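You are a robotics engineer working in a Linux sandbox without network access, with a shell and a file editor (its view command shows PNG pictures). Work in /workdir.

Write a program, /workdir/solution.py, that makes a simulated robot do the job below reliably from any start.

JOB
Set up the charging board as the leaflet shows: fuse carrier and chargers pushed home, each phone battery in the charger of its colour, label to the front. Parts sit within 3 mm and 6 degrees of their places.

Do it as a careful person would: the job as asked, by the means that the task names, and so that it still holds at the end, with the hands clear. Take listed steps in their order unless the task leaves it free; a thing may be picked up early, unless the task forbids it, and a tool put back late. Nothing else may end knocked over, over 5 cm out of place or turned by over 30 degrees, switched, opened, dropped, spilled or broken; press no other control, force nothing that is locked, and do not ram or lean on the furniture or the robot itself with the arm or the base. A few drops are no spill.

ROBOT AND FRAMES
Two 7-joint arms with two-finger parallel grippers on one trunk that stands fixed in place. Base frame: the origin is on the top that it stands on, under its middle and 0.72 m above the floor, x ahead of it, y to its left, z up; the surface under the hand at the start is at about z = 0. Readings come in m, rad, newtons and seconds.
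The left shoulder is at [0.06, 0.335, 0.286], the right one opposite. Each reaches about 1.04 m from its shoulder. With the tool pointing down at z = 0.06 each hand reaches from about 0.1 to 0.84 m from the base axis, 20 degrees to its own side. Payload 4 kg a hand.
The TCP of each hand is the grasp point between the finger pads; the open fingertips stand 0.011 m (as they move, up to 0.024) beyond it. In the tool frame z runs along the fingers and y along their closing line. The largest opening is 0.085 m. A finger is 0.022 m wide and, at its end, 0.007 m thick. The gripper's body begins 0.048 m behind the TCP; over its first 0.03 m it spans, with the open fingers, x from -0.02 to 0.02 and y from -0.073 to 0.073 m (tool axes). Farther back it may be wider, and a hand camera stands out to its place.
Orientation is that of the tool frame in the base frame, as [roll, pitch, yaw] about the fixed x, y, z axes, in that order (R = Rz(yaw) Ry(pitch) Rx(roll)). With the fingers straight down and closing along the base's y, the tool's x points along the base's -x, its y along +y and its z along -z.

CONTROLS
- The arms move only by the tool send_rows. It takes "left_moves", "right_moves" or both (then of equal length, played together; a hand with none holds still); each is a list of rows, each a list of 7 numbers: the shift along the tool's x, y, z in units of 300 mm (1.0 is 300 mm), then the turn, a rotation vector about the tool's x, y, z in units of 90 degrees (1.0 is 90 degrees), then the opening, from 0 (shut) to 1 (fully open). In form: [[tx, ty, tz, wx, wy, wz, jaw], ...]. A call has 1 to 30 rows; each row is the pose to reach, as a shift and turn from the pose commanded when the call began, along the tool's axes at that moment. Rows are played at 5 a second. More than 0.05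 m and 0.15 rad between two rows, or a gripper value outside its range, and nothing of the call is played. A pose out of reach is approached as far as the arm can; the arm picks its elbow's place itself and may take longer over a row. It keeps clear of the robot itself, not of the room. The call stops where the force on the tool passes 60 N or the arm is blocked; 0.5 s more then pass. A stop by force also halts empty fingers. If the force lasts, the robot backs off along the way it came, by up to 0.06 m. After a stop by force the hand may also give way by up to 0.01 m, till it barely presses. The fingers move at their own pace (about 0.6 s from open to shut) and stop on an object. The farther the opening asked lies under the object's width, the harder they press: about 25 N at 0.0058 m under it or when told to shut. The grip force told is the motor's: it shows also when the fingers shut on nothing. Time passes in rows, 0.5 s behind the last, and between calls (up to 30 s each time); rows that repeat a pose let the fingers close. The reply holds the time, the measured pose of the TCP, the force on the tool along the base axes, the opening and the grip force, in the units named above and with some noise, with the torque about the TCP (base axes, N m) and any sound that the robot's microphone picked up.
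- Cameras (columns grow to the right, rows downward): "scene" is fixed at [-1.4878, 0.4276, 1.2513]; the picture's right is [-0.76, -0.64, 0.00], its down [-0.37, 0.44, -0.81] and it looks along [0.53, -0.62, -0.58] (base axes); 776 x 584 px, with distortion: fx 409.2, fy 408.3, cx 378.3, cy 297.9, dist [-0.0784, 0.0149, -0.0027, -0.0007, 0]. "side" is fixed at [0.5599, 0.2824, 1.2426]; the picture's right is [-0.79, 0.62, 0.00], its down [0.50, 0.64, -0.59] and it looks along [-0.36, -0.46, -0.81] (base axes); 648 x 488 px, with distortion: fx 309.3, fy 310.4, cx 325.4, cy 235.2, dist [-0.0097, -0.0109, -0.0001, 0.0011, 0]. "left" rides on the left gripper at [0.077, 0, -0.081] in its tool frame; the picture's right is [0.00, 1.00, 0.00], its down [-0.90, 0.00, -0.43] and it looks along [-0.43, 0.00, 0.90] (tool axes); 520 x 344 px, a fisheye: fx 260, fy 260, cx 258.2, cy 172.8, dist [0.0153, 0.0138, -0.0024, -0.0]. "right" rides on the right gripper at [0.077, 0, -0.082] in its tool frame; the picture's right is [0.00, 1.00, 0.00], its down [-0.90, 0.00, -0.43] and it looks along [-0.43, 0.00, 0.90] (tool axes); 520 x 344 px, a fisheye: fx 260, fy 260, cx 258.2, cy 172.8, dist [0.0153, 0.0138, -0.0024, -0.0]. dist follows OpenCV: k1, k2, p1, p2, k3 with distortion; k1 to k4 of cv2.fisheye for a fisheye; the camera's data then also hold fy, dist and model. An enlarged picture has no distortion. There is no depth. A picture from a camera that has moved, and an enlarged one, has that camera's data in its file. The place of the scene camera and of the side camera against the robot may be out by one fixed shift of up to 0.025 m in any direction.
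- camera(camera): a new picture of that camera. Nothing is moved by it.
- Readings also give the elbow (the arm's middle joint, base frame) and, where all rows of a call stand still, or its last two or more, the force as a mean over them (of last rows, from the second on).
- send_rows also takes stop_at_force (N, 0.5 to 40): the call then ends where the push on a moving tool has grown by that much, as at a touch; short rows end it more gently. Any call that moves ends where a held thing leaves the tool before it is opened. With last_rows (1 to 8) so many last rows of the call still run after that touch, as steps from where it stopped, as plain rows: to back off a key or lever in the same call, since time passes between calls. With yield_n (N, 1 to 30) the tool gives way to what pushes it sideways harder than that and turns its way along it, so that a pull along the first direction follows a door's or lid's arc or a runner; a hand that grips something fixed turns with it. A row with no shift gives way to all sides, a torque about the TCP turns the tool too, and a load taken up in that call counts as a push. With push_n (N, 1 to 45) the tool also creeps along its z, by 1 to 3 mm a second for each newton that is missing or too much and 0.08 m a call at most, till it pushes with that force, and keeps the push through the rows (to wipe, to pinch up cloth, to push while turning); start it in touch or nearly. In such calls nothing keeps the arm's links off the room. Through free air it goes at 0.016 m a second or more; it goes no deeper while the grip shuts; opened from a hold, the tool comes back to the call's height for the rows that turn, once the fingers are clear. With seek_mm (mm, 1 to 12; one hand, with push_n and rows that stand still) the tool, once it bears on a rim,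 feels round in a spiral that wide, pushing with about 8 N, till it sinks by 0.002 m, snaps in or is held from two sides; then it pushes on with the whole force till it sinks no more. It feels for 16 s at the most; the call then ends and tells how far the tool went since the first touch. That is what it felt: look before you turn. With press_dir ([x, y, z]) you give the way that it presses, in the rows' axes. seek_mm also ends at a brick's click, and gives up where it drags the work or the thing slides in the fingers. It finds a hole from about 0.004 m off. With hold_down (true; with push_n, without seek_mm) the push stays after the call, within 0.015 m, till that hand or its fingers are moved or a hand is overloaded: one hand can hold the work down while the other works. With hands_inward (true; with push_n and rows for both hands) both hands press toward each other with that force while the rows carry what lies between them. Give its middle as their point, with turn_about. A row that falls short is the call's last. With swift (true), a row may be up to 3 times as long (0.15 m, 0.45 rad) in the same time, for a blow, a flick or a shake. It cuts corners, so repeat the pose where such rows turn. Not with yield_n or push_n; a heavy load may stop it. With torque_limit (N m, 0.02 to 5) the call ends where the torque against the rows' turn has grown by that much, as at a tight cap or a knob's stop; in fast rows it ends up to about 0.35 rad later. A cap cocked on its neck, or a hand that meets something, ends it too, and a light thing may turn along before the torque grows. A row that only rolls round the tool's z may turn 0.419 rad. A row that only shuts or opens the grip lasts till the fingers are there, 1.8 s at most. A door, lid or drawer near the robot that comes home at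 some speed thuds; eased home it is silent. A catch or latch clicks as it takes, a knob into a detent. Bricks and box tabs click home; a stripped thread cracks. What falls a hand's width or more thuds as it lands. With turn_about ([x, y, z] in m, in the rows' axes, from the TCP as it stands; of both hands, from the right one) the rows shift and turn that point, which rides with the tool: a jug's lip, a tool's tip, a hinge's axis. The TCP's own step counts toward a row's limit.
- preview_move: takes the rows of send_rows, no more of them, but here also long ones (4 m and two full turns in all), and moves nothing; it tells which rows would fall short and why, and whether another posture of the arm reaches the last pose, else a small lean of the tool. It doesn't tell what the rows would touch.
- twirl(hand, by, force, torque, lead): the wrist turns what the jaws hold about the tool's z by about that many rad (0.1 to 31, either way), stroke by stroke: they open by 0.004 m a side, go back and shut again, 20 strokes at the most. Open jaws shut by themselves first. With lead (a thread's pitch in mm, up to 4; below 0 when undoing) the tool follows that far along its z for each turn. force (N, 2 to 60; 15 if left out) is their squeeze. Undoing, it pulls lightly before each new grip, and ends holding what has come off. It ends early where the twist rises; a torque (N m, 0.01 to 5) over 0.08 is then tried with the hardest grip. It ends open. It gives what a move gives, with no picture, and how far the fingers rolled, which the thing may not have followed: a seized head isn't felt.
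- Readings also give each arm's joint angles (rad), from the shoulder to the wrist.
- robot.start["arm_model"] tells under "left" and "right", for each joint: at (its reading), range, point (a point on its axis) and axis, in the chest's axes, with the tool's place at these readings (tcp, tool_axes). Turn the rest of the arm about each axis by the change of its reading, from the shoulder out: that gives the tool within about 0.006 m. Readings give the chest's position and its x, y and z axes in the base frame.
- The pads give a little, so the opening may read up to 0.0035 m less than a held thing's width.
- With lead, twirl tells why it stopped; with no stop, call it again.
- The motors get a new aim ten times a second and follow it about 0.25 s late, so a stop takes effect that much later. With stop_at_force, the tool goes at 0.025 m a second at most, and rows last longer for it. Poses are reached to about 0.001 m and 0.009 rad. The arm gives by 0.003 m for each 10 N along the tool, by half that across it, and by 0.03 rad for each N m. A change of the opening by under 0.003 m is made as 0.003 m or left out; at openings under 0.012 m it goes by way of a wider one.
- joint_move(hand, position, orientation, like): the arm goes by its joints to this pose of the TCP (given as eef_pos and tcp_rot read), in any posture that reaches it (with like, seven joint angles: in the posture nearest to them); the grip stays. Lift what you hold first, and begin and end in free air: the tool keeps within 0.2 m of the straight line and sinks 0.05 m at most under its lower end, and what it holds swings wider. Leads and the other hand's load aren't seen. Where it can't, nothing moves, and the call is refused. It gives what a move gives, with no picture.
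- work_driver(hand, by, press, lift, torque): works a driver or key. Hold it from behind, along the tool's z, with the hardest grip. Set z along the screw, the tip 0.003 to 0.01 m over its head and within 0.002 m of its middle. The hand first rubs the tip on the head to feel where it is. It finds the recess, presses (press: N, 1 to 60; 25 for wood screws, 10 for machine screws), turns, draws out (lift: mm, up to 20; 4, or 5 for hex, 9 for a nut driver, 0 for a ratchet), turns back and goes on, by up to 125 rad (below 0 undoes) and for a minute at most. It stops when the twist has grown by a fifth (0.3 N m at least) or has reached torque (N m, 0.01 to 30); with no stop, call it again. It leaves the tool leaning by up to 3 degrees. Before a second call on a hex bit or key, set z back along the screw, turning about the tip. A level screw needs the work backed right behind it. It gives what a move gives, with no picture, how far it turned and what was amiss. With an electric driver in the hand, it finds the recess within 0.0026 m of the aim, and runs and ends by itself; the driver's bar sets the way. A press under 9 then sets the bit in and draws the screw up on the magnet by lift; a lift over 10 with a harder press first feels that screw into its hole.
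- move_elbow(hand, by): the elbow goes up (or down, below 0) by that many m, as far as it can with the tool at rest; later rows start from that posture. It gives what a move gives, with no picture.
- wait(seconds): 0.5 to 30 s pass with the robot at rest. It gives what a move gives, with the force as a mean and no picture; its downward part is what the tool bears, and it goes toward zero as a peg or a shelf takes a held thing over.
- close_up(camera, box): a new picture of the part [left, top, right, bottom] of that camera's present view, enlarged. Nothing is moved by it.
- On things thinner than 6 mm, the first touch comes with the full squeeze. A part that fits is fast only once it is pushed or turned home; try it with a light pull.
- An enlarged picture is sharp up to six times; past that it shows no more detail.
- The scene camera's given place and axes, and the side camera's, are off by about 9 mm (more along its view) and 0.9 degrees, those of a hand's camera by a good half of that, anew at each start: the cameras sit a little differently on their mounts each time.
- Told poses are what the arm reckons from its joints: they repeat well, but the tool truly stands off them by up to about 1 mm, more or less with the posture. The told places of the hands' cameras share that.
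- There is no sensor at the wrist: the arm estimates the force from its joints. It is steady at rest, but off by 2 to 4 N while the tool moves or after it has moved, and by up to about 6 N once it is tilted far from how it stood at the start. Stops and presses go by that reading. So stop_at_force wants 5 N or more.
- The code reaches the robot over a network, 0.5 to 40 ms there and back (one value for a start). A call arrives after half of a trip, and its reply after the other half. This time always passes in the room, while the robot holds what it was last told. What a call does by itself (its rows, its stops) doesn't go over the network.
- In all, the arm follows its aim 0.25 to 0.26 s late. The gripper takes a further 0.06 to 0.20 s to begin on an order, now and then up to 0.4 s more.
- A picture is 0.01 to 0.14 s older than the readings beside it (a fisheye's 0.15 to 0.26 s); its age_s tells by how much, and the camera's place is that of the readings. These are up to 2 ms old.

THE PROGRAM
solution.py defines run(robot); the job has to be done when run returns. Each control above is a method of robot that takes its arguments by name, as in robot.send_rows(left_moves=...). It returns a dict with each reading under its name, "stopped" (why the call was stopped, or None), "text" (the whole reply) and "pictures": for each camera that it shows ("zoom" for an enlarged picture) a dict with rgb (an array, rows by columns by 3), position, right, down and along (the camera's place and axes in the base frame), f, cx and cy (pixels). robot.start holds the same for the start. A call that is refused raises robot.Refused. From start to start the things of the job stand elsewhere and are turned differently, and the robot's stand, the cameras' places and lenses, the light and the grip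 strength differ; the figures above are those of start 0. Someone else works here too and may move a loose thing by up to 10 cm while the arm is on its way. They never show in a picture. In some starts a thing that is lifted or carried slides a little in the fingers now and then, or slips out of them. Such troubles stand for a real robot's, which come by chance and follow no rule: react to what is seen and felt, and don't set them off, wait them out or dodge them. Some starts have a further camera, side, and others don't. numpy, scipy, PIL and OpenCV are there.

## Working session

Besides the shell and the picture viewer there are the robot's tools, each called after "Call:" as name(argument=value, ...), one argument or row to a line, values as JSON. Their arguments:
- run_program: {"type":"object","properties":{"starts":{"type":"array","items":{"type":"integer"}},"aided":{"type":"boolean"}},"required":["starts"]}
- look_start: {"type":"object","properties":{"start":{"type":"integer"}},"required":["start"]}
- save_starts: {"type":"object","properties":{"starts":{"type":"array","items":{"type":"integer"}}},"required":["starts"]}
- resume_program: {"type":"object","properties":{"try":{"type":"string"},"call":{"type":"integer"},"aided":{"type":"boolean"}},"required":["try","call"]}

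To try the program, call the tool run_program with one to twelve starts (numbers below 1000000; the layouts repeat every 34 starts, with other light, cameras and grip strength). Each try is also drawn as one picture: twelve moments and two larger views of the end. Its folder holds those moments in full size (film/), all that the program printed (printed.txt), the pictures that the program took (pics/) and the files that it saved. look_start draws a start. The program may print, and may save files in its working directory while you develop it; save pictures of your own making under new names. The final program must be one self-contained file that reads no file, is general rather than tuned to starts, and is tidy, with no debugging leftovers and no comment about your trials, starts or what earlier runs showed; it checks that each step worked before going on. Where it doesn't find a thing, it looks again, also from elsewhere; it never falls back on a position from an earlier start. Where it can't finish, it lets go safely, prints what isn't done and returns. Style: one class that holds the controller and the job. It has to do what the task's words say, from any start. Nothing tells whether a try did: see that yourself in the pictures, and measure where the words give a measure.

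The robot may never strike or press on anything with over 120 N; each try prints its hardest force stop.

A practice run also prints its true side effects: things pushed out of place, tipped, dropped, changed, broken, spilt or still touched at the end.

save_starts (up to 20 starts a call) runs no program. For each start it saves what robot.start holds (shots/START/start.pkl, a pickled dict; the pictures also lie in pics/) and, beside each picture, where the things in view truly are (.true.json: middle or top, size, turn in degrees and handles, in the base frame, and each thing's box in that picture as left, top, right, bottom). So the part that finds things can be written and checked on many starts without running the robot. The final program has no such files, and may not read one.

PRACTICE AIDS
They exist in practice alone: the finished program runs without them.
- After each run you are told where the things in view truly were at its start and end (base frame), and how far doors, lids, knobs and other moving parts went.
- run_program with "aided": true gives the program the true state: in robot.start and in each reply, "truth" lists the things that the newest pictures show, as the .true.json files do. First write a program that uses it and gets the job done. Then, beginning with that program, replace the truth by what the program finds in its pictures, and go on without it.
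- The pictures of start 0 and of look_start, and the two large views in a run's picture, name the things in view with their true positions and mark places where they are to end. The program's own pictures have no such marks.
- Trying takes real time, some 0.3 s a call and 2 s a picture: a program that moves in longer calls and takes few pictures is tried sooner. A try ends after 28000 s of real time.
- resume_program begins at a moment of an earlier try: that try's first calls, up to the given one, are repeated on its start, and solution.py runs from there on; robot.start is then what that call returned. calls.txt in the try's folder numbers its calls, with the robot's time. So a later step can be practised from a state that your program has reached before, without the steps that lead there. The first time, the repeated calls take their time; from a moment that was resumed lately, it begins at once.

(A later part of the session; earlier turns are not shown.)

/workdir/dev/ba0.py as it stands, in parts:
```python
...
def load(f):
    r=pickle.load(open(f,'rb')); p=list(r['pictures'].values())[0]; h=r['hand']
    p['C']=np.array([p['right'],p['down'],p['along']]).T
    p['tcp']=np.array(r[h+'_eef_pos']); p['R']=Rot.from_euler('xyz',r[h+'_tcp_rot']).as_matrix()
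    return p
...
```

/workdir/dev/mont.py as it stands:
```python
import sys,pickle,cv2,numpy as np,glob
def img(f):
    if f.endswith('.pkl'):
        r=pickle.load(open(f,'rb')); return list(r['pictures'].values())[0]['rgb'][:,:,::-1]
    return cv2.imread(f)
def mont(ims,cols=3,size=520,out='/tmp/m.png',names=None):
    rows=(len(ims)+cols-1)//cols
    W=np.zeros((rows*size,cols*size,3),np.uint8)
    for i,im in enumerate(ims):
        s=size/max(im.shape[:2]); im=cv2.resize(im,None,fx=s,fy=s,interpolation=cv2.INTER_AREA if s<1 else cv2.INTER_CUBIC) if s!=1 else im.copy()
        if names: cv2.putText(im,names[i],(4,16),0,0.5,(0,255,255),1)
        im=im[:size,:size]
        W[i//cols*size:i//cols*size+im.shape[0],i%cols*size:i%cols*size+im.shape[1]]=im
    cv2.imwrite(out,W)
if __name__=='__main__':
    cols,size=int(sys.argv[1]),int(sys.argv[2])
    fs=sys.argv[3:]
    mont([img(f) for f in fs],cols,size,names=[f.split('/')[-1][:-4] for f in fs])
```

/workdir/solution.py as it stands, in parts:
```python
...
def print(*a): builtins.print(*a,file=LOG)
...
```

View /tmp/m.png

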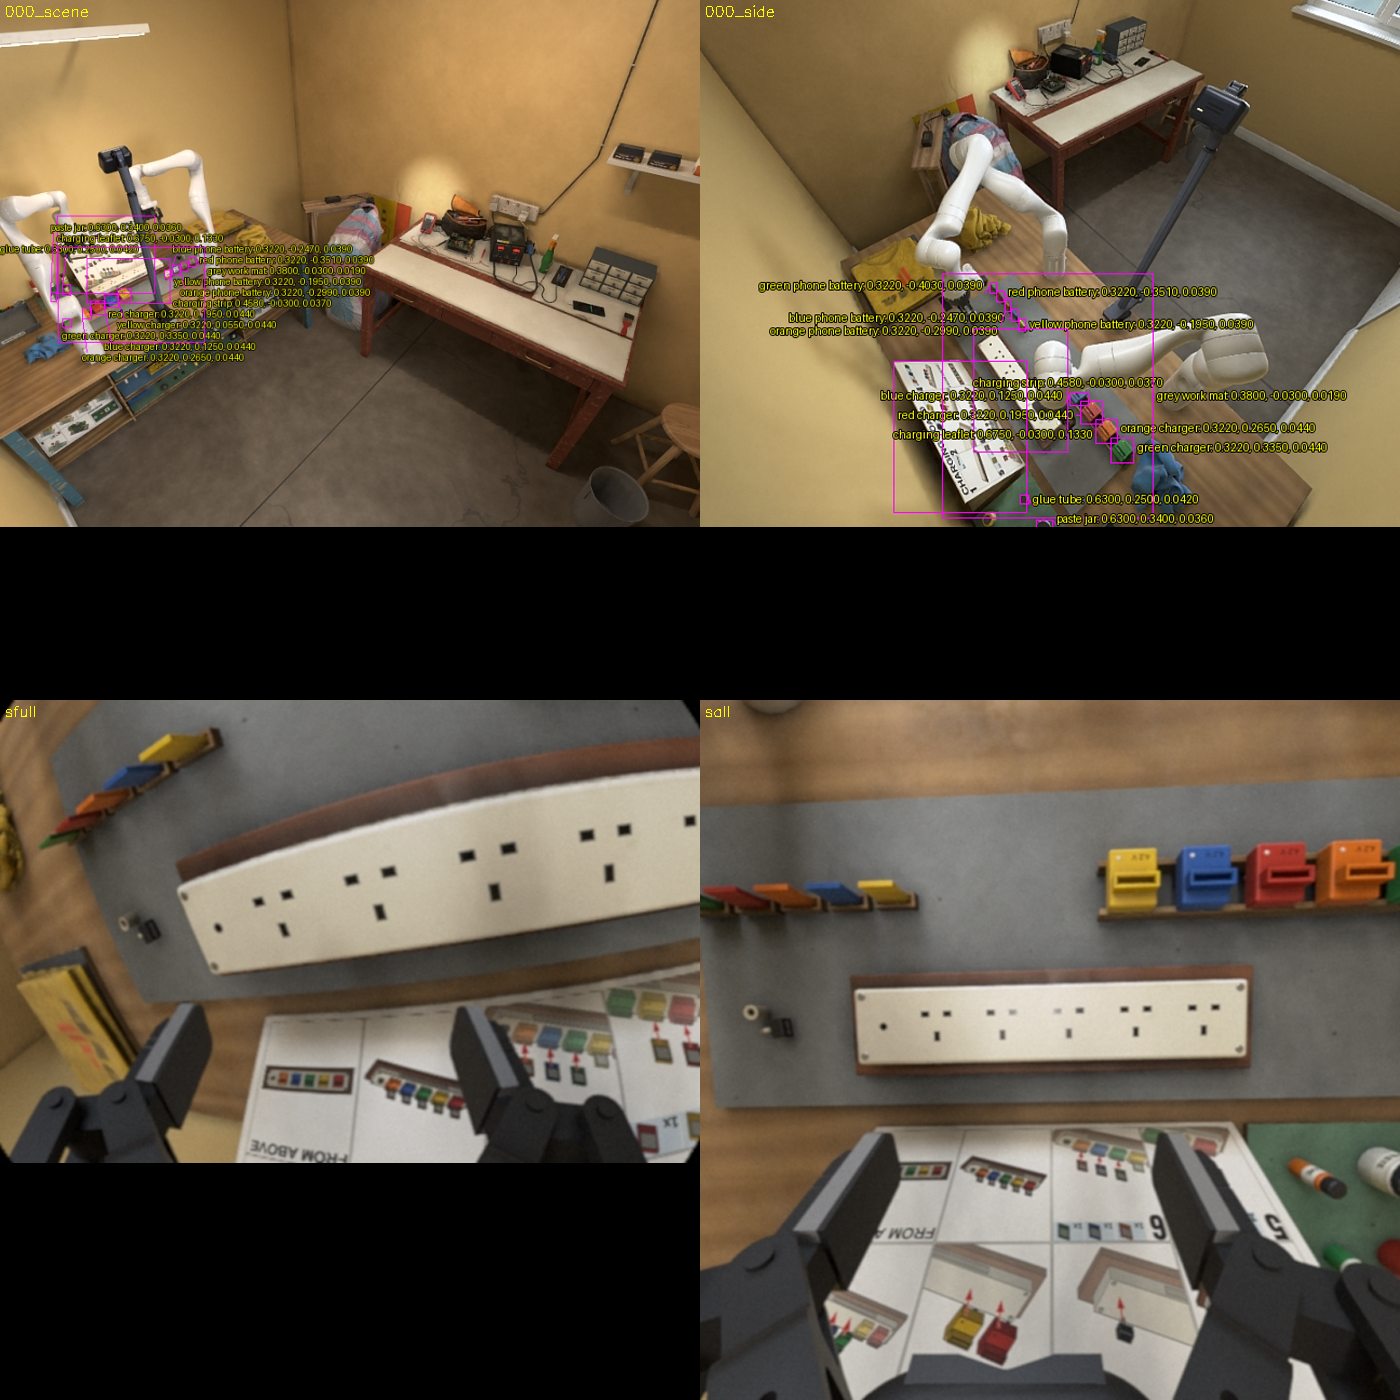

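```bash
cd /workdir; cat > dev/core0.py <<'E'
import pickle
import numpy as np, cv2
from scipy.spatial.transform import Rotation
X,Y,Z=np.eye(3)
DOWN=np.diag([-1.,1,-1])
SIDE={'left':1,'right':-1}
LIM=np.array([3.054,2.199,3.054,2.53,3.054,2.042,3.054])
def unit(v): return v/np.maximum(np.linalg.norm(v,axis=-1,keepdims=True),1e-12)
def dot(a,b): return np.sum(a*b,-1)
def turn(v): return Rotation.from_rotvec(v).as_matrix()
def frame(R=np.eye(3),p=(0,0,0)):
    T=np.eye(4); T[:3,:3]=R; T[:3,3]=p; return T
inv=np.linalg.inv
def posture(hand,tool):
    side=SIDE[hand]; S=np.array([0.06,0.333*side,0.286])
    sw=np.linspace(-0.6,1.5,22)[:,None]
    z=tool[:3,2]; W=tool[:3,3]-0.3095*z; d=np.linalg.norm(W-S); n=(W-S)/d
    al=(0.4208**2-0.3145**2+d*d)/(2*d); rad=np.sqrt(max(0.4208**2-al*al,1e-6))
    up=unit(Z-n[2]*n); E=S+al*n+rad*(np.cos(sw)*up+np.sin(sw)*side*np.cross(up,n))
    u,f=unit(E-S),unit(W-E)
    h2,h4,h6=unit(np.cross(Z,u)),unit(np.cross(u,f)),unit(np.cross(f,z))
    dih=lambda a,b,ax: side*np.arctan2(dot(np.cross(a,b),ax),dot(a,b))
    q=np.stack([-side*np.arctan2(u[:,1],u[:,0]),np.arccos(u[:,2]),dih(h2,h4,u),np.arccos(dot(u,f)),dih(h4,h6,f),np.arccos(f@z),dih(h6,-tool[:3,1],z)],-1)
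    cost=(sw[:,0]-0.35)**2+30*np.sum(np.maximum(0,np.abs(q)-LIM+0.3)**2,1)+30*np.maximum(0,0.5-q[:,5])**2
    return q[np.argmin(cost)],cost.min()
LOG=open('log.txt','w',buffering=1)
def log(*a): print(*a,file=LOG)
class C:
    def __init__(s,robot):
        s.r=robot; s.last=robot.start; s.jaw={h:0.085 for h in SIDE}; s.mount={}; s.lens={}
        for h in SIDE:
            p=robot.start['pictures'][h]
            s.mount[h]=inv(s.tool(h))@frame(np.array([p['right'],p['down'],p['along']]).T,p['position']); s.lens[h]=p
    def tool(s,h): return frame(Rotation.from_euler('xyz',s.last[h+'_tcp_rot']).as_matrix(),s.last[h+'_eef_pos'])
    def extra(s,r): return [l for l in r['text'].split('\n') if not l.startswith(('left_','right_','chest','clock','left joints','right joints'))]
    def rows(s,h,T,jaw=None):
        D=inv(s.tool(h))@T; rv=Rotation.from_matrix(D[:3,:3]).as_rotvec(); d=D[:3,3]
        n=int(max(1,np.ceil(np.linalg.norm(d)/0.045),np.ceil(np.linalg.norm(rv)/0.14)))
        return [[*map(float,d*i/n/0.3),*map(float,rv*i/n/(np.pi/2)),min(1,s.jaw[h]/0.085)] for i in range(1,n+1)]
    def go(s,h,T,jaw=None,**kw):
        if jaw is not None: s.jaw[h]=jaw
        s.last=s.r.send_rows(**{h+'_moves':s.rows(h,T)},**kw); s.show(h,'go',T)
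    def show(s,h,tag,T):
        D=inv(s.tool(h))@T
        log(s.last['clock'],tag,h,np.round(T[:3,3],3),'err',np.round(np.linalg.norm(D[:3,3])*1000,1),np.round(np.linalg.norm(Rotation.from_matrix(D[:3,:3]).as_rotvec()),3),'q',np.round(s.last[h+'_joint angles'],2),'mine',np.round(posture(h,T)[0],2),s.extra(s.last))
    def jm(s,h,T):
        q,c=posture(h,T)
        try: s.last=s.r.joint_move(hand=h,position=T[:3,3].tolist(),orientation=Rotation.from_matrix(T[:3,:3]).as_euler('xyz').tolist(),like=q.tolist())
        except s.r.Refused as e: log('REFUSED',e,np.round(q,2),c); return False
        s.show(h,'jm',T); return True
    def snap(s,h,name,P=None,rad=None):
        box=None
        if P is not None:
            q=(inv(s.tool(h)@s.mount[h])@[*P,1])[:3]; L=s.lens[h]
            th=np.arctan2(np.hypot(q[0],q[1]),q[2]); u=np.array([L['cx'],L['cy']])+L['f']*th*unit(q[:2]); r=L['f']*rad/np.linalg.norm(q)
            box=[float(v) for v in(max(0,u[0]-r),max(0,u[1]-r),min(519,u[0]+r),min(343,u[1]+r))]
        r=s.r.camera(camera=h) if box is None else s.r.close_up(camera=h,box=box)
        p=r['pictures'][h if box is None else 'zoom']
        pickle.dump(dict(pictures={'p':p},hand=h,tool=s.tool(h),mount=s.mount[h],truth=r.get('truth'),width=s.last[h+'_grip_width'],tools={k:s.tool(k) for k in SIDE}),open(name+'.pkl','wb'))
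    def at(s,h,P,R,d,off=0.0):
        q=(s.mount[h]@[0,d*np.sin(off),d*np.cos(off),1])[:3]
        return frame(R,np.array(P)-R@q)
E
cat > dev/ex2.py <<'E'
def run(robot):
    c=C(robot)
    c.jm('left',frame(DOWN,[0.36,0.3,0.3])); c.jm('right',frame(DOWN,[0.36,-0.3,0.3]))
    T=frame(turn(Z*0.9)@DOWN,[0.4,-0.2,0.2])
    r=robot.preview_move(right_moves=c.rows('right',T)); log({k:v for k,v in r.items() if k!='pictures'})
    T=frame(turn(-Z*0.9)@DOWN,[0.4,-0.2,0.2])
    r=robot.preview_move(right_moves=c.rows('right',T)); log({k:v for k,v in r.items() if k!='pictures'})
    T=frame(turn(Y*0.9)@DOWN,[0.5,-0.2,0.3])
    r=robot.preview_move(right_moves=c.rows('right',T)); log({k:v for k,v in r.items() if k!='pictures'})
    R1=np.array([-Z,-X,Y]).T
    P=np.array([0.40,-0.1,0.2])
    c.jm('right',frame(R1,P+[0,0,0.03]));c.go('right',frame(R1,P))
    Rl=turn(Y*0.445)@DOWN
    c.jm('left',c.at('left',P+[0,-0.02,0],Rl,0.25,-0.2))
    for w in (0.085,0.058,0.042,0.03):
        c.go('right',frame(R1,P),jaw=w); c.snap('left','g%d'%(w*1000),P+[0,-0.03,0],0.08)
    c.snap('left','gw',P+[0,-0.09,0],0.14)
    c.go('left',frame(DOWN,[0.36,0.3,0.3]))
    R2=np.array([-X,Z,Y]).T
    c.go('right',frame(R2,P),jaw=0.042)
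    c.jm('left',c.at('left',P+[-0.03,-0.04,0],Rl,0.28,-0.2))
    c.snap('left','h0',P+[-0.03,-0.04,0],0.1);c.snap('left','h1',P+[-0.03,-0.09,0],0.16)
    c.go('left',frame(DOWN,[0.36,0.3,0.3]))
    c.jm('right',frame(DOWN,[0.36,-0.3,0.3]))
    for h,y in(('right',-0.1),('left',0.05)):
        for yaw in(0,1.0,2.0,3.0,4.0,5.0):
            T=c.at(h,[0.46,y,0.06],turn(Z*yaw*SIDE[h])@DOWN,0.22)
            c.go(h,T)
        c.jm(h,frame(DOWN,[0.36,0.3*SIDE[h],0.3]))
E
cat dev/core0.py dev/ex2.py > solution.py
```

```text
(no output)
```

Call:
run_program(
  starts=[31],
)

```text
start 31: the program ran to its end; ended at 101 s after 38 calls; force stops 0; side effects: none; picture: runs/012_start31/film.png
truly, at the start (base frame, m): red phone battery middle [0.322, -0.351, 0.039], turned -90.0 degrees; yellow phone battery middle [0.322, -0.195, 0.039], turned -90.0 degrees; green phone battery middle [0.322, -0.403, 0.039], turned -90.0 degrees; blue phone battery middle [0.322, -0.247, 0.039], turned -90.0 degrees; orange phone battery middle [0.322, -0.299, 0.039], turned -90.0 degrees; fuse carrier middle [0.44, -0.36, 0.03], turned -90.0 degrees; red charger middle [0.322, 0.195, 0.044], turned -90.0 degrees; yellow charger middle [0.322, 0.055, 0.044], turned -90.0 degrees; green charger middle [0.322, 0.335, 0.044], turned -90.0 degrees; blue charger middle [0.322, 0.125, 0.044], turned -90.0 degrees; orange charger middle [0.322, 0.265, 0.044], turned -90.0 degrees; charging strip middle [0.458, -0.03, 0.037], turned -90.0 degrees; glue tube middle [0.63, 0.25, 0.042], turned -90.0 degrees; grey work mat middle [0.38, -0.03, 0.019], turned -90.0 degrees; charging leaflet middle [0.675, -0.03, 0.133], turned -90.0 degrees; paste jar middle [0.63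, 0.34, 0.036], turned -90.0 degrees
truly, at the end (base frame, m): red phone battery middle [0.322, -0.351, 0.039], turned -90.0 degrees; yellow phone battery middle [0.322, -0.195, 0.039], turned -90.0 degrees; green phone battery middle [0.322, -0.403, 0.039], turned -90.0 degrees; blue phone battery middle [0.322, -0.247, 0.039], turned -90.0 degrees; orange phone battery middle [0.322, -0.299, 0.039], turned -90.0 degrees; fuse carrier middle [0.44, -0.36, 0.03], turned -90.0 degrees; red charger middle [0.322, 0.195, 0.044], turned -90.0 degrees; yellow charger middle [0.322, 0.055, 0.044], turned -90.0 degrees; green charger middle [0.322, 0.335, 0.044], turned -90.0 degrees; blue charger middle [0.322, 0.125, 0.044], turned -90.0 degrees; orange charger middle [0.322, 0.265, 0.044], turned -90.0 degrees; blue cloth middle [0.273, 0.469, 0.021], its own corners [[0.346, 0.557, 0.001], [0.238, 0.537, 0.001], [0.216, 0.378, 0.001], [0.391, 0.474, 0.015]], 22% lying open; glue tube middle [0.63, 0.25, 0.042], turned -90.0 degrees; paste jar middle [0.63, 0.34, 0.036], turned -90.0 degrees; charging strip middle [0.458, -0.03, 0.037], turned -90.0 degrees; grey work mat middle [0.38, -0.03, 0.019], turned -90.0 degrees
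```

```bash
cd /workdir; cut -c1-700 runs/012_start31/log.txt; python3 dev/mont.py 3 520 runs/012_start31/{g85,g58,g42,gw,h0,h1}.pkl
```

```text
3.9 jm left [0.36 0.3  0.3 ] err 0.1 0.004 q [-1.2   0.24 -1.52  1.85  0.25  1.29  2.74] mine [-1.32  0.2  -1.65  1.88  0.21  1.29  2.75] []
12.9 jm right [ 0.36 -0.3   0.3 ] err 0.5 0.004 q [-1.19  0.24 -1.52  1.85  0.25  1.29  2.75] mine [-1.32  0.2  -1.65  1.88  0.21  1.29  2.75] []
{'stopped': None, 'text': 'every row is in reach', 'every row is in reach': ''}
{'stopped': None, 'text': 'every row is in reach', 'every row is in reach': ''}
{'stopped': None, 'text': 'right hand would fall short: row 6, 7 (row 6: joint 6 at its end (1 is at the shoulder); short by 0.025 m and 0.122 rad; no clear posture reaches the last pose from here; it does with the tool turned by [0.332, 0.0, -0.401] rad about the base axes)', 'right hand would fall short': 'row 6, 7 (row 6: joint 6 at its end (1 is at the shoulder); short by 0.025 m and 0.122 rad; no clear posture reaches the last pose from here; it does with the tool turned by [0.332, 0.0, -0.401] rad about the base axes)'}
21.9 jm right [ 0.4  -0.1   0.23] err 0.6 0.003 q [-0.49  0.96 -0.35  2.17 -1.26  1.31 -0.13] mine [-0.49  0.95 -0.37  2.18 -1.28  1.3  -0.13] []
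22.6 go right [ 0.4 -0.1  0.2] err 0.8 0.002 q [-0.48  1.04 -0.34  2.15 -1.26  1.28 -0.06] mine [-0.47  1.03 -0.34  2.16 -1.27  1.28 -0.06] []
REFUSED it found no way there; nothing moved [ 0.68  1.14 -0.4   0.01  0.02  2.32  2.24] 9.958971038536424
23.4 go right [ 0.4 -0.1  0.2] err 0.6 0.003 q [-0.48  1.04 -0.34  2.15 -1.25  1.29 -0.07] mine [-0.47  1.03 -0.34  2.16 -1.27  1.28 -0.06] []
24.6 go right [ 0.4 -0.1  0.2] err 0.9 0.0 q [-0.48  1.05 -0.34  2.15 -1.26  1.29 -0.06] mine [-0.47  1.03 -0.34  2.16 -1.27  1.28 -0.06] []
25.6 go right [ 0.4 -0.1  0.2] err 0.4 0.0 q [-0.48  1.04 -0.34  2.15 -1.26  1.29 -0.07] mine [-0.47  1.03 -0.34  2.16 -1.27  1.28 -0.06] []
26.5 go right [ 0.4 -0.1  0.2] err 0.5 0.001 q [-0.48  1.04 -0.34  2.15 -1.26  1.29 -0.06] mine [-0.47  1.03 -0.34  2.16 -1.27  1.28 -0.06] []
27.2 go left [0.36 0.3  0.3 ] err 0.2 0.005 q [-1.2   0.24 -1.53  1.85  0.26  1.29  2.75] mine [-1.32  0.2  -1.65  1.88  0.21  1.29  2.75] []
30.1 go right [ 0.4 -0.1  0.2] err 0.7 0.003 q [-0.36  1.01 -0.17  2.15 -1.3   1.43 -1.59] mine [-0.47  1.03 -0.34  2.16 -1.27  1.28 -1.63] []
REFUSED it found no way there; nothing moved [ 0.72  1.1  -0.4   0.01 -0.01  2.34  2.18] 10.613663712715523
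30.9 go left [0.36 0.3  0.3 ] err 1.1 0.009 q [-1.19  0.25 -1.52  1.85  0.25  1.29  2.74] mine [-1.32  0.2  -1.65  1.88  0.21  1.29  2.75] []
44.0 jm right [ 0.36 -0.3   0.3 ] err 0.1 0.005 q [-1.2   0.24 -1.52  1.85  0.26  1.29  2.74] mine [-1.32  0.2  -1.65  1.88  0.21  1.29  2.75] []
46.6 go right [ 0.443 -0.099  0.178] err 1.8 0.004 q [-0.08  0.68 -1.01  1.68  0.62  1.13  2.04] mine [ 0.16  0.52 -0.58  1.7   0.32  1.02  2.29] []
48.7 go right [ 0.451 -0.085  0.178] err 0.7 0.002 q [ 0.1   0.6  -0.73  1.64  0.44  1.07  1.19] mine [ 0.2   0.54 -0.55  1.65  0.32  1.04  1.29] []
51.6 go right [ 0.468 -0.085  0.178] err 1.0 0.004 q [ 0.25  0.57 -0.45  1.59  0.27  1.05  0.36] mine [ 0.21  0.57 -0.53  1.6   0.32  1.06  0.32] []
53.7 go right [ 0.477 -0.098  0.178] err 0.8 0.006 q [ 0.38  0.53 -0.19  1.6   0.1   1.02 -0.45] mine [ 0.17  0.57 -0.53  1.6   0.32  1.06 -0.65] []
55.8 go right [ 0.471 -0.114  0.178] err 0.5 0.001 q [ 0.53  0.49  0.07  1.65 -0.04  1.   -1.31] mine [ 0.13  0.55 -0.55  1.64  0.32  1.04 -1.64] []
57.9 go right [ 0.454 -0.116  0.178] err 1.1 0.006 q [ 0.7   0.47  0.29  1.71 -0.15  0.98 -2.21] mine [ 0.12  0.52 -0.57  1.7   0.32  1.02 -2.66] []
72.8 jm right [ 0.36 -0.3   0.3 ] err 0.7 0.006 q [-1.21  0.24 -1.54  1.85  0.25  1.29  2.74] mine [-1.32  0.2  -1.65  1.88  0.21  1.29  2.75] []
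75.5 go left [0.443 0.05  0.178] err 1.9 0.006 q [ 0.07  0.7  -0.94  1.59  0.61  1.16  2.  ] mine [ 0.29  0.57 -0.53  1.6   0.32  1.06  2.23] []
78.4 go left [0.451 0.036 0.178] err 2.0 0.004 q [ 0.24  0.65 -0.67  1.54  0.43  1.11  1.13] mine [ 0.33  0.59 -0.51  1.55  0.31  1.08  1.22] []
80.5 go left [0.467 0.035 0.178] err 0.3 0.004 q [ 0.38  0.61 -0.4   1.49  0.26  1.09  0.31] mine [ 0.33  0.62 -0.49  1.5   0.31  1.1   0.25] []
82.6 go left [0.477 0.047 0.178] err 0.5 0.008 q [ 0.51  0.58 -0.14  1.5   0.09  1.06 -0.53] mine [ 0.3   0.62 -0.49  1.5   0.31  1.1  -0.72] []
84.7 go left [0.471 0.063 0.178] err 0.2 0.004 q [ 0.65  0.55  0.12  1.56 -0.07  1.04 -1.38] mine [ 0.26  0.59 -0.51  1.55  0.31  1.08 -1.71] []
86.8 go left [0.455 0.066 0.178] err 0.6 0.007 q [ 0.83  0.53  0.37  1.61 -0.21  1.05 -2.26] mine [ 0.25  0.57 -0.53  1.6   0.32  1.06 -2.73] []
101.3 jm left [0.36 0.3  0.3 ] err 0.5 0.003 q [-1.16  0.41 -1.68  1.85  0.42  1.35  2.52] mine [-1.32  0.2  -1.65  1.88  0.21  1.29  2.75] []
```

View /tmp/m.png

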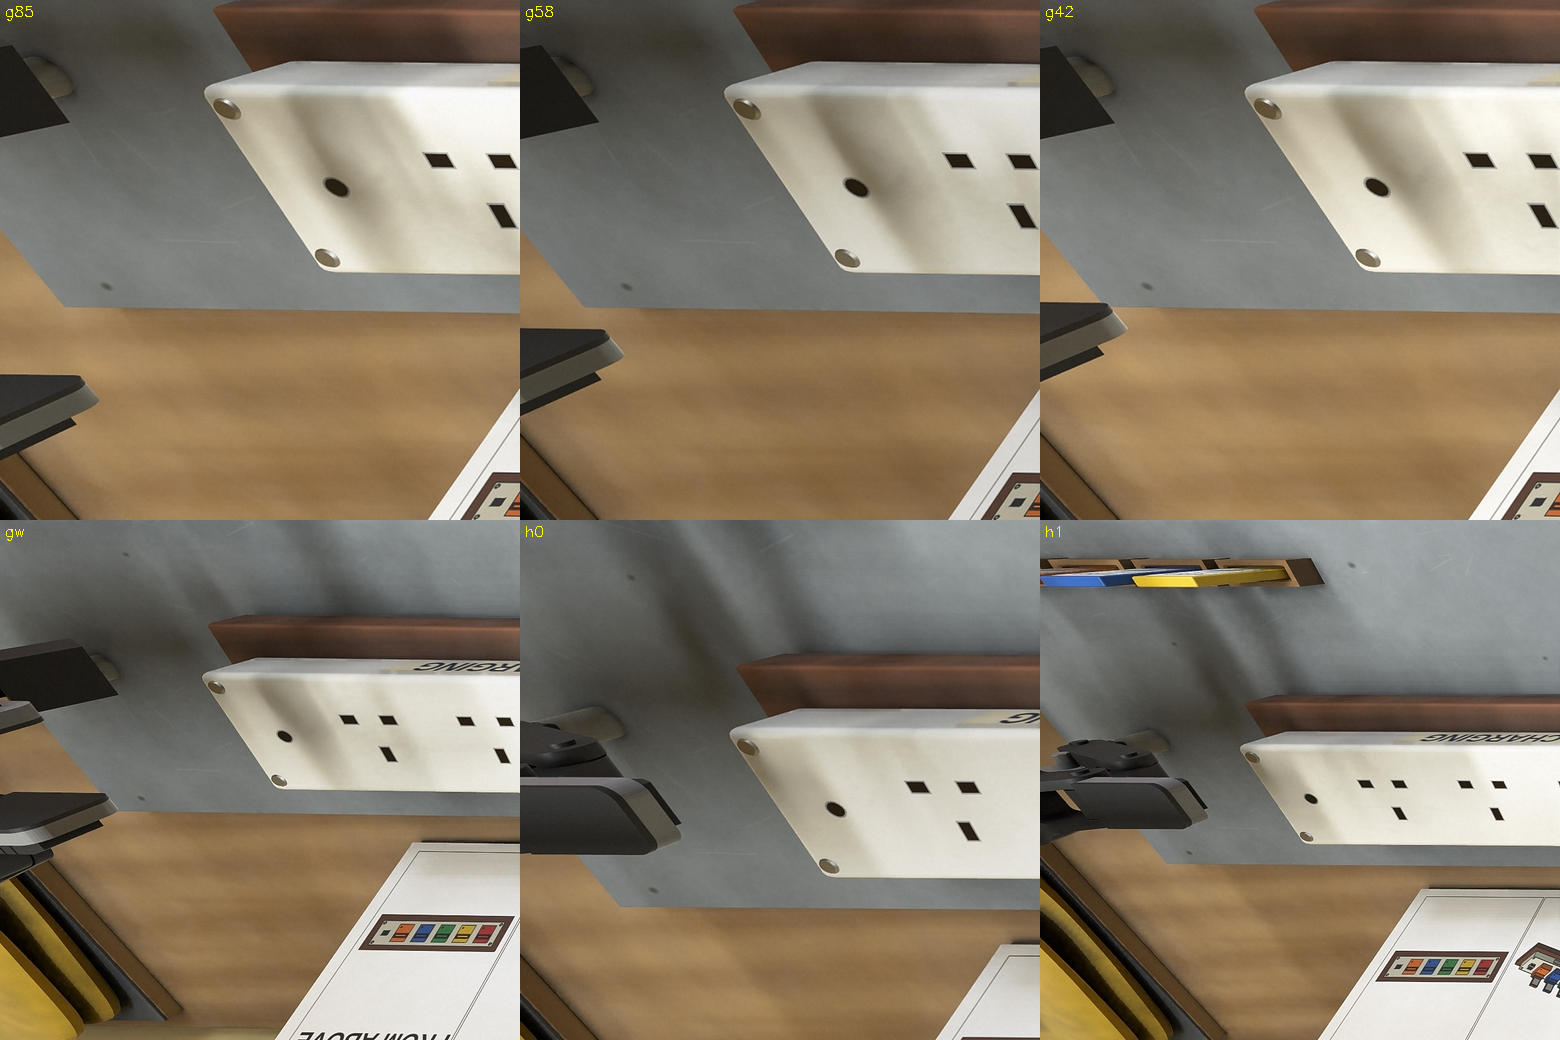

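```bash
cd /workdir; cat > dev/ex3.py <<'E'
def run(robot):
    c=C(robot)
    c.jm('left',frame(DOWN,[0.36,0.3,0.3])); c.jm('right',frame(DOWN,[0.36,-0.3,0.3]))
    R1=np.array([Z,X,Y]).T
    P=np.array([0.36,-0.0,0.14])
    c.jm('right',frame(R1,P+[0,0,0.1]));c.go('right',frame(R1,P))
    c.go('left',frame(DOWN,P+[0.077,0.0,0.2]))
    for w in (0.085,0.058,0.042,0.03):
        c.go('right',frame(R1,P),jaw=w); c.snap('left','g%d'%(w*1000),P+[0,-0.02,0],0.07)
    c.snap('left','gw',P+[0,-0.09,0],0.16)
    c.go('left',frame(DOWN,P+[0.077,0.2,0.2]))
    R2=np.array([-X,Z,Y]).T
    c.go('right',frame(R2,P+[0,0,0.02]),jaw=0.042)
    c.go('left',frame(DOWN,P+[0.03,-0.08,0.2]))
    c.snap('left','h0',P+[-0.03,-0.07,0.02],0.13)
E
cat dev/core0.py dev/ex3.py > solution.py
```

```text
(no output)
```

Call:
run_program(
  starts=[31],
  aided=true,
)

```text
start 31: the program ran to its end; ended at 46 s after 18 calls; force stops 0; side effects: none; picture: runs/013_start31/film.png
truly, at the start (base frame, m): red phone battery middle [0.322, -0.351, 0.039], turned -90.0 degrees; yellow phone battery middle [0.322, -0.195, 0.039], turned -90.0 degrees; green phone battery middle [0.322, -0.403, 0.039], turned -90.0 degrees; blue phone battery middle [0.322, -0.247, 0.039], turned -90.0 degrees; orange phone battery middle [0.322, -0.299, 0.039], turned -90.0 degrees; fuse carrier middle [0.44, -0.36, 0.03], turned -90.0 degrees; red charger middle [0.322, 0.195, 0.044], turned -90.0 degrees; yellow charger middle [0.322, 0.055, 0.044], turned -90.0 degrees; green charger middle [0.322, 0.335, 0.044], turned -90.0 degrees; blue charger middle [0.322, 0.125, 0.044], turned -90.0 degrees; orange charger middle [0.322, 0.265, 0.044], turned -90.0 degrees; charging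 strip middle [0.458, -0.03, 0.037], turned -90.0 degrees; glue tube middle [0.63, 0.25, 0.042], turned -90.0 degrees; grey work mat middle [0.38, -0.03, 0.019], turned -90.0 degrees; charging leaflet middle [0.675, -0.03, 0.133], turned -90.0 degrees; paste jar middle [0.63, 0.34, 0.036], turned -90.0 degrees
truly, at the end (base frame, m): red phone battery middle [0.322, -0.351, 0.039], turned -90.0 degrees; yellow phone battery middle [0.322, -0.195, 0.039], turned -90.0 degrees; green phone battery middle [0.322, -0.403, 0.039], turned -90.0 degrees; blue phone battery middle [0.322, -0.247, 0.039], turned -90.0 degrees; orange phone battery middle [0.322, -0.299, 0.039], turned -90.0 degrees; fuse carrier middle [0.44, -0.36, 0.03], turned -90.0 degrees; red charger middle [0.322, 0.195, 0.044], turned -90.0 degrees; yellow charger middle [0.322, 0.055, 0.044], turned -90.0 degrees; green charger middle [0.322, 0.335, 0.044], turned -90.0 degrees; blue charger middle [0.322, 0.125, 0.044], turned -90.0 degrees; orange charger middle [0.322, 0.265, 0.044], turned -90.0 degrees; grey work mat middle [0.38, -0.03, 0.019], turned -90.0 degrees; charging strip middle [0.458, -0.03, 0.037], turned -90.0 degrees; charging leaflet middle [0.675, -0.03, 0.133], turned -90.0 degrees; glue tube middle [0.63, 0.25, 0.042], turned -90.0 degrees
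```

```bash
cd /workdir; cut -c1-200 runs/013_start31/log.txt | grep -v "\[\]$"; cat > dev/grid.py <<'E'
import sys,pickle,numpy as np,cv2
sys.path.insert(0,'dev')
from mont import mont
ims=[]
for n,ax,lo,hi in(('g58',1,(-0.06,-0.08),(0.03,0.08)),('g42',1,(-0.06,-0.08),(0.03,0.08)),('g30',1,(-0.06,-0.08),(0.03,0.08)),('g85',1,(-0.06,-0.08),(0.03,0.08)),('gw',1,(-0.2,-0.08),(0.03,0.08)),('h0',0,(-0.2,-0.06),(0.03,0.12))):
    d=pickle.load(open(f'runs/013_start31/{n}.pkl','rb')); p=d['pictures']['p']; T=d['tools']['right']; im=p['rgb'][:,:,::-1].copy()
    im=(255*(im/255.)**0.6).astype(np.uint8)
    def pr(z,a):
        v=np.zeros(4); v[3]=1; v[2]=z; v[ax]=a; w=(T@v)[:3]-p['position']
        return (int(p['cx']+p['f']*(w@p['right'])/(w@p['along'])),int(p['cy']+p['f']*(w@p['down'])/(w@p['along'])))
    st=0.01 if lo[0]>-0.1 else 0.02
    for z in np.arange(lo[0],hi[0]+1e-6,st):
        for a in np.arange(lo[1],hi[1]+1e-6,st): cv2.circle(im,pr(z,a),2 if abs(z)<1e-6 or abs(a)<1e-6 else 1,(0,0,255) if abs(z)<1e-6 or abs(a)<1e-6 else (0,255,0),-1)
    ims.append(im)
mont(ims,3,520)
E
python3 dev/grid.py
```

```text
(no output)
```

View /tmp/m.png

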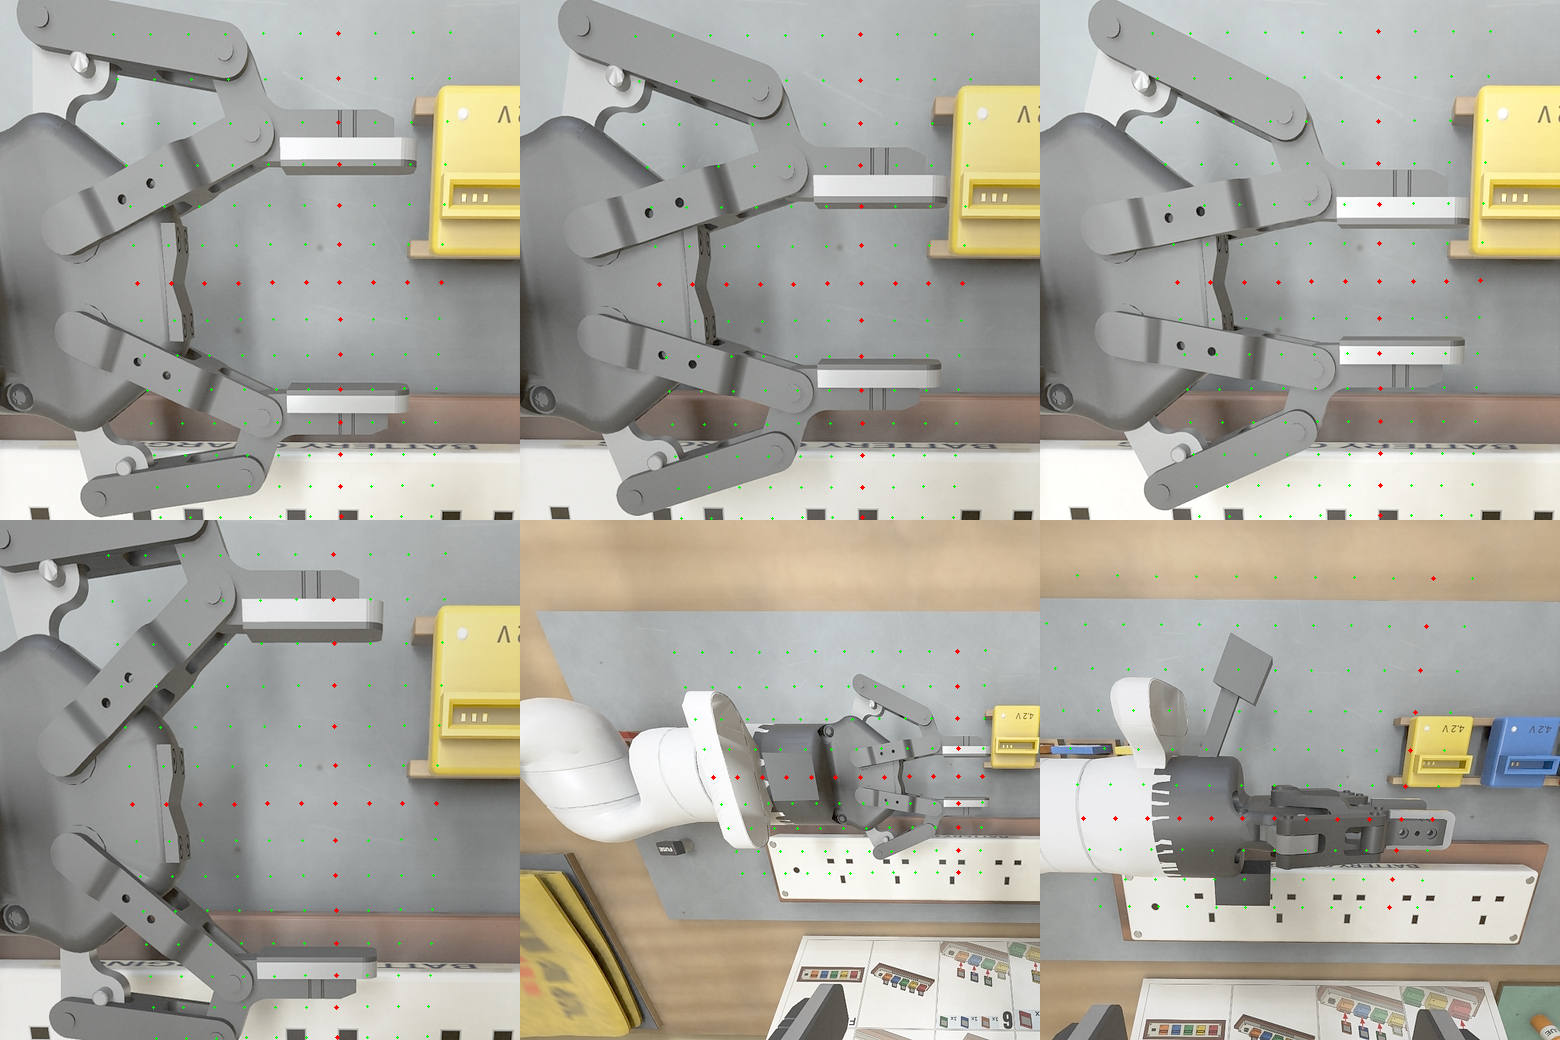

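```bash
cd /workdir; cat > dev/ex4.py <<'E'
def run(robot):
    c=C(robot); log('colour')
    T={t['name']:t for t in robot.start['truth']}
    for h in SIDE: c.jm(h,frame(DOWN,[0.36,0.33*SIDE[h],0.28]))
    def eye(h,E,R=DOWN): return frame(R,np.array(E)-R@c.mount[h][:3,3])
    for h in('right','left'):
        s=SIDE[h]; k=h[0]
        for i,y in enumerate({'right':(-0.38,-0.24,-0.10),'left':(0.32,0.18,0.04)}[h]):
            c.go(h,eye(h,[0.30,y,0.32])); c.snap(h,f's{k}{i}',[0.39,y,0.02],0.18)
        S=np.array([0.46,-0.01,0.06])
        for i,(y,d,R) in enumerate([(0.03,0.25,DOWN),(-0.04,0.17,turn(Y*0.4)@DOWN),(0.10,0.17,turn(-X*s*0.5)@DOWN),(0.0,0.18,turn(X*s*0.45)@turn(-Y*0.3)@DOWN),(0.03,0.18,turn(-Y*0.5)@turn(Z*s*1.5)@DOWN),(0.07,0.19,turn(Z*s*3.0)@DOWN),(0.0,0.19,turn(Z*s*1.5)@DOWN),(0.10,0.17,DOWN)]):
            P=S+[0,y*s,0]; c.go(h,c.at(h,P,R,d)); c.snap(h,f'c{k}{i}',P,d*0.5)
        if h=='right':
            c.go(h,frame(turn(-Y*0.5)@DOWN,[0.44,-0.1,0.22])); c.snap(h,'leaf0',[0.62,-0.15,0.05],0.12); c.snap(h,'leaf1',[0.65,-0.05,0.1],0.2)
        for name in {'right':('fuse carrier','red phone battery','orange phone battery'),'left':('yellow charger','orange charger')}[h]:
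            r=robot.camera(camera='scene') if name not in T else None
            if r: T.update({t['name']:t for t in r['truth']})
            P=np.array(T[name]['centre']); n=name[0]+name.split()[-1][0]
            for i,o in enumerate([(-0.04,-0.07,0.2),(-0.04,0.07,0.2),(-0.11,0,0.16)]):
                c.go(h,eye(h,P+o)); c.snap(h,f'p{n}{i}',P,0.065)
        c.go(h,frame(DOWN,[0.36,0.33*s,0.28]))
E
cat dev/core0.py dev/ex4.py > solution.py; cat dev/ba0.py | sed -n 1,60p
```

```text
import pickle,numpy as np,cv2,glob
from scipy.spatial.transform import Rotation as Rot
from scipy.optimize import least_squares
np.set_printoptions(precision=4,suppress=True,linewidth=160)
def load(f):
    r=pickle.load(open(f,'rb')); p=list(r['pictures'].values())[0]; h=r['hand']
    p['C']=np.array([p['right'],p['down'],p['along']]).T
    p['tcp']=np.array(r[h+'_eef_pos']); p['R']=Rot.from_euler('xyz',r[h+'_tcp_rot']).as_matrix()
    return p
def cam(p,m):
    return p['position']+p['C']@m[:3], p['C']@Rot.from_rotvec(m[3:6]).as_matrix()
def proj(p,P,m):
    o,C=cam(p,m); q=(np.atleast_2d(P)-o)@C
    return q[:,:2]/q[:,2:]*p['f']+[p['cx'],p['cy']]
def back(p,u,z,m):
    o,C=cam(p,m); d=np.c_[(np.atleast_2d(u)-[p['cx'],p['cy']])/p['f'],np.ones(len(np.atleast_2d(u)))]@C.T
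    return o+d*((z-o[2])/d[:,2:])
def blobs(p):
    g=cv2.cvtColor(p['rgb'],cv2.COLOR_RGB2GRAY).astype(np.float32)
    bg=cv2.morphologyEx(g,cv2.MORPH_CLOSE,np.ones((31,31)))
    d=(bg-g)/bg
    n,l,st,c=cv2.connectedComponentsWithStats((d>0.3).astype(np.uint8))
    out=[]
    for i in range(1,n):
        if 40<st[i,4]<700 and st[i,2]<35 and st[i,3]<35 and st[i,0]>2 and st[i,1]>2 and st[i,0]+st[i,2]<517 and st[i,1]+st[i,3]<517:
            m=cv2.dilate((l==i).astype(np.uint8),np.ones((5,5)))>0
            w=np.clip(d[m]/np.percentile(d[m],85),0.15,0.7)-0.15; y,x=np.nonzero(m)
            out.append([(w*x).sum()/w.sum(),(w*y).sum()/w.sum()])
    return np.array(out)
if __name__=='__main__':
    ps=[load(f) for f in sorted(glob.glob('runs/007_start0/s[01]*.pkl'))]
    for p in ps: print(p['R'].T@(p['position']-p['tcp']), Rot.from_matrix(p['R'].T@p['C']).as_rotvec())
    m=np.zeros(6)
    pa=load('runs/007_start0/s01.pkl'); print(back(pa,blobs(pa),0.062,m))
    H=[[0.458,-0.212,0.062]]
    for k in range(5):
        y=-0.16+0.064*k
        H+=[[0.447,y-0.011,.062],[0.447,y+0.011,.062],[0.469,y,.062]]
    H=np.array(H)
    W=back(pa,blobs(pa),0.062,m); W=W[np.abs(W[:,0]-0.458)<0.022]
    H[:,:2]+=np.median([w-H[np.argmin(np.linalg.norm(H-w,axis=1))] for w in W],axis=0)[:2]
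    for it,tol in enumerate([0.009,0.005,0.003]):
        obs=[]
        for i,p in enumerate(ps):
            u=blobs(p); W=back(p,u,H[0,2],m)
            for a,w in zip(u,W):
                d=np.linalg.norm(H-w,axis=1); j=np.argmin(d)
                if d[j]<tol: obs.append((i,j,a))
        def res(x):
            HH=np.c_[x[7:].reshape(-1,2),np.full(16,x[6])]
            return np.concatenate([proj(ps[i],HH[j],x[:6])[0]-a for i,j,a in obs]+[(x[7:]-H[:,:2].ravel())])
        s=least_squares(res,np.r_[m,H[0,2],H[:,:2].ravel()],loss='soft_l1',x_scale=0.001)
        m=s.x[:6]; H=np.c_[s.x[7:].reshape(-1,2),np.full(16,s.x[6])]
        r=s.fun[:2*len(obs)].reshape(-1,2)
        print(len(obs),m,np.sqrt((r**2).mean()))
    print(H*1000)
    I=np.array([o[0] for o in obs])
    for i in range(len(ps)): print(i,(I==i).sum(),r[I==i].mean(0),r[I==i].std(0),ps[i]['f'])
```

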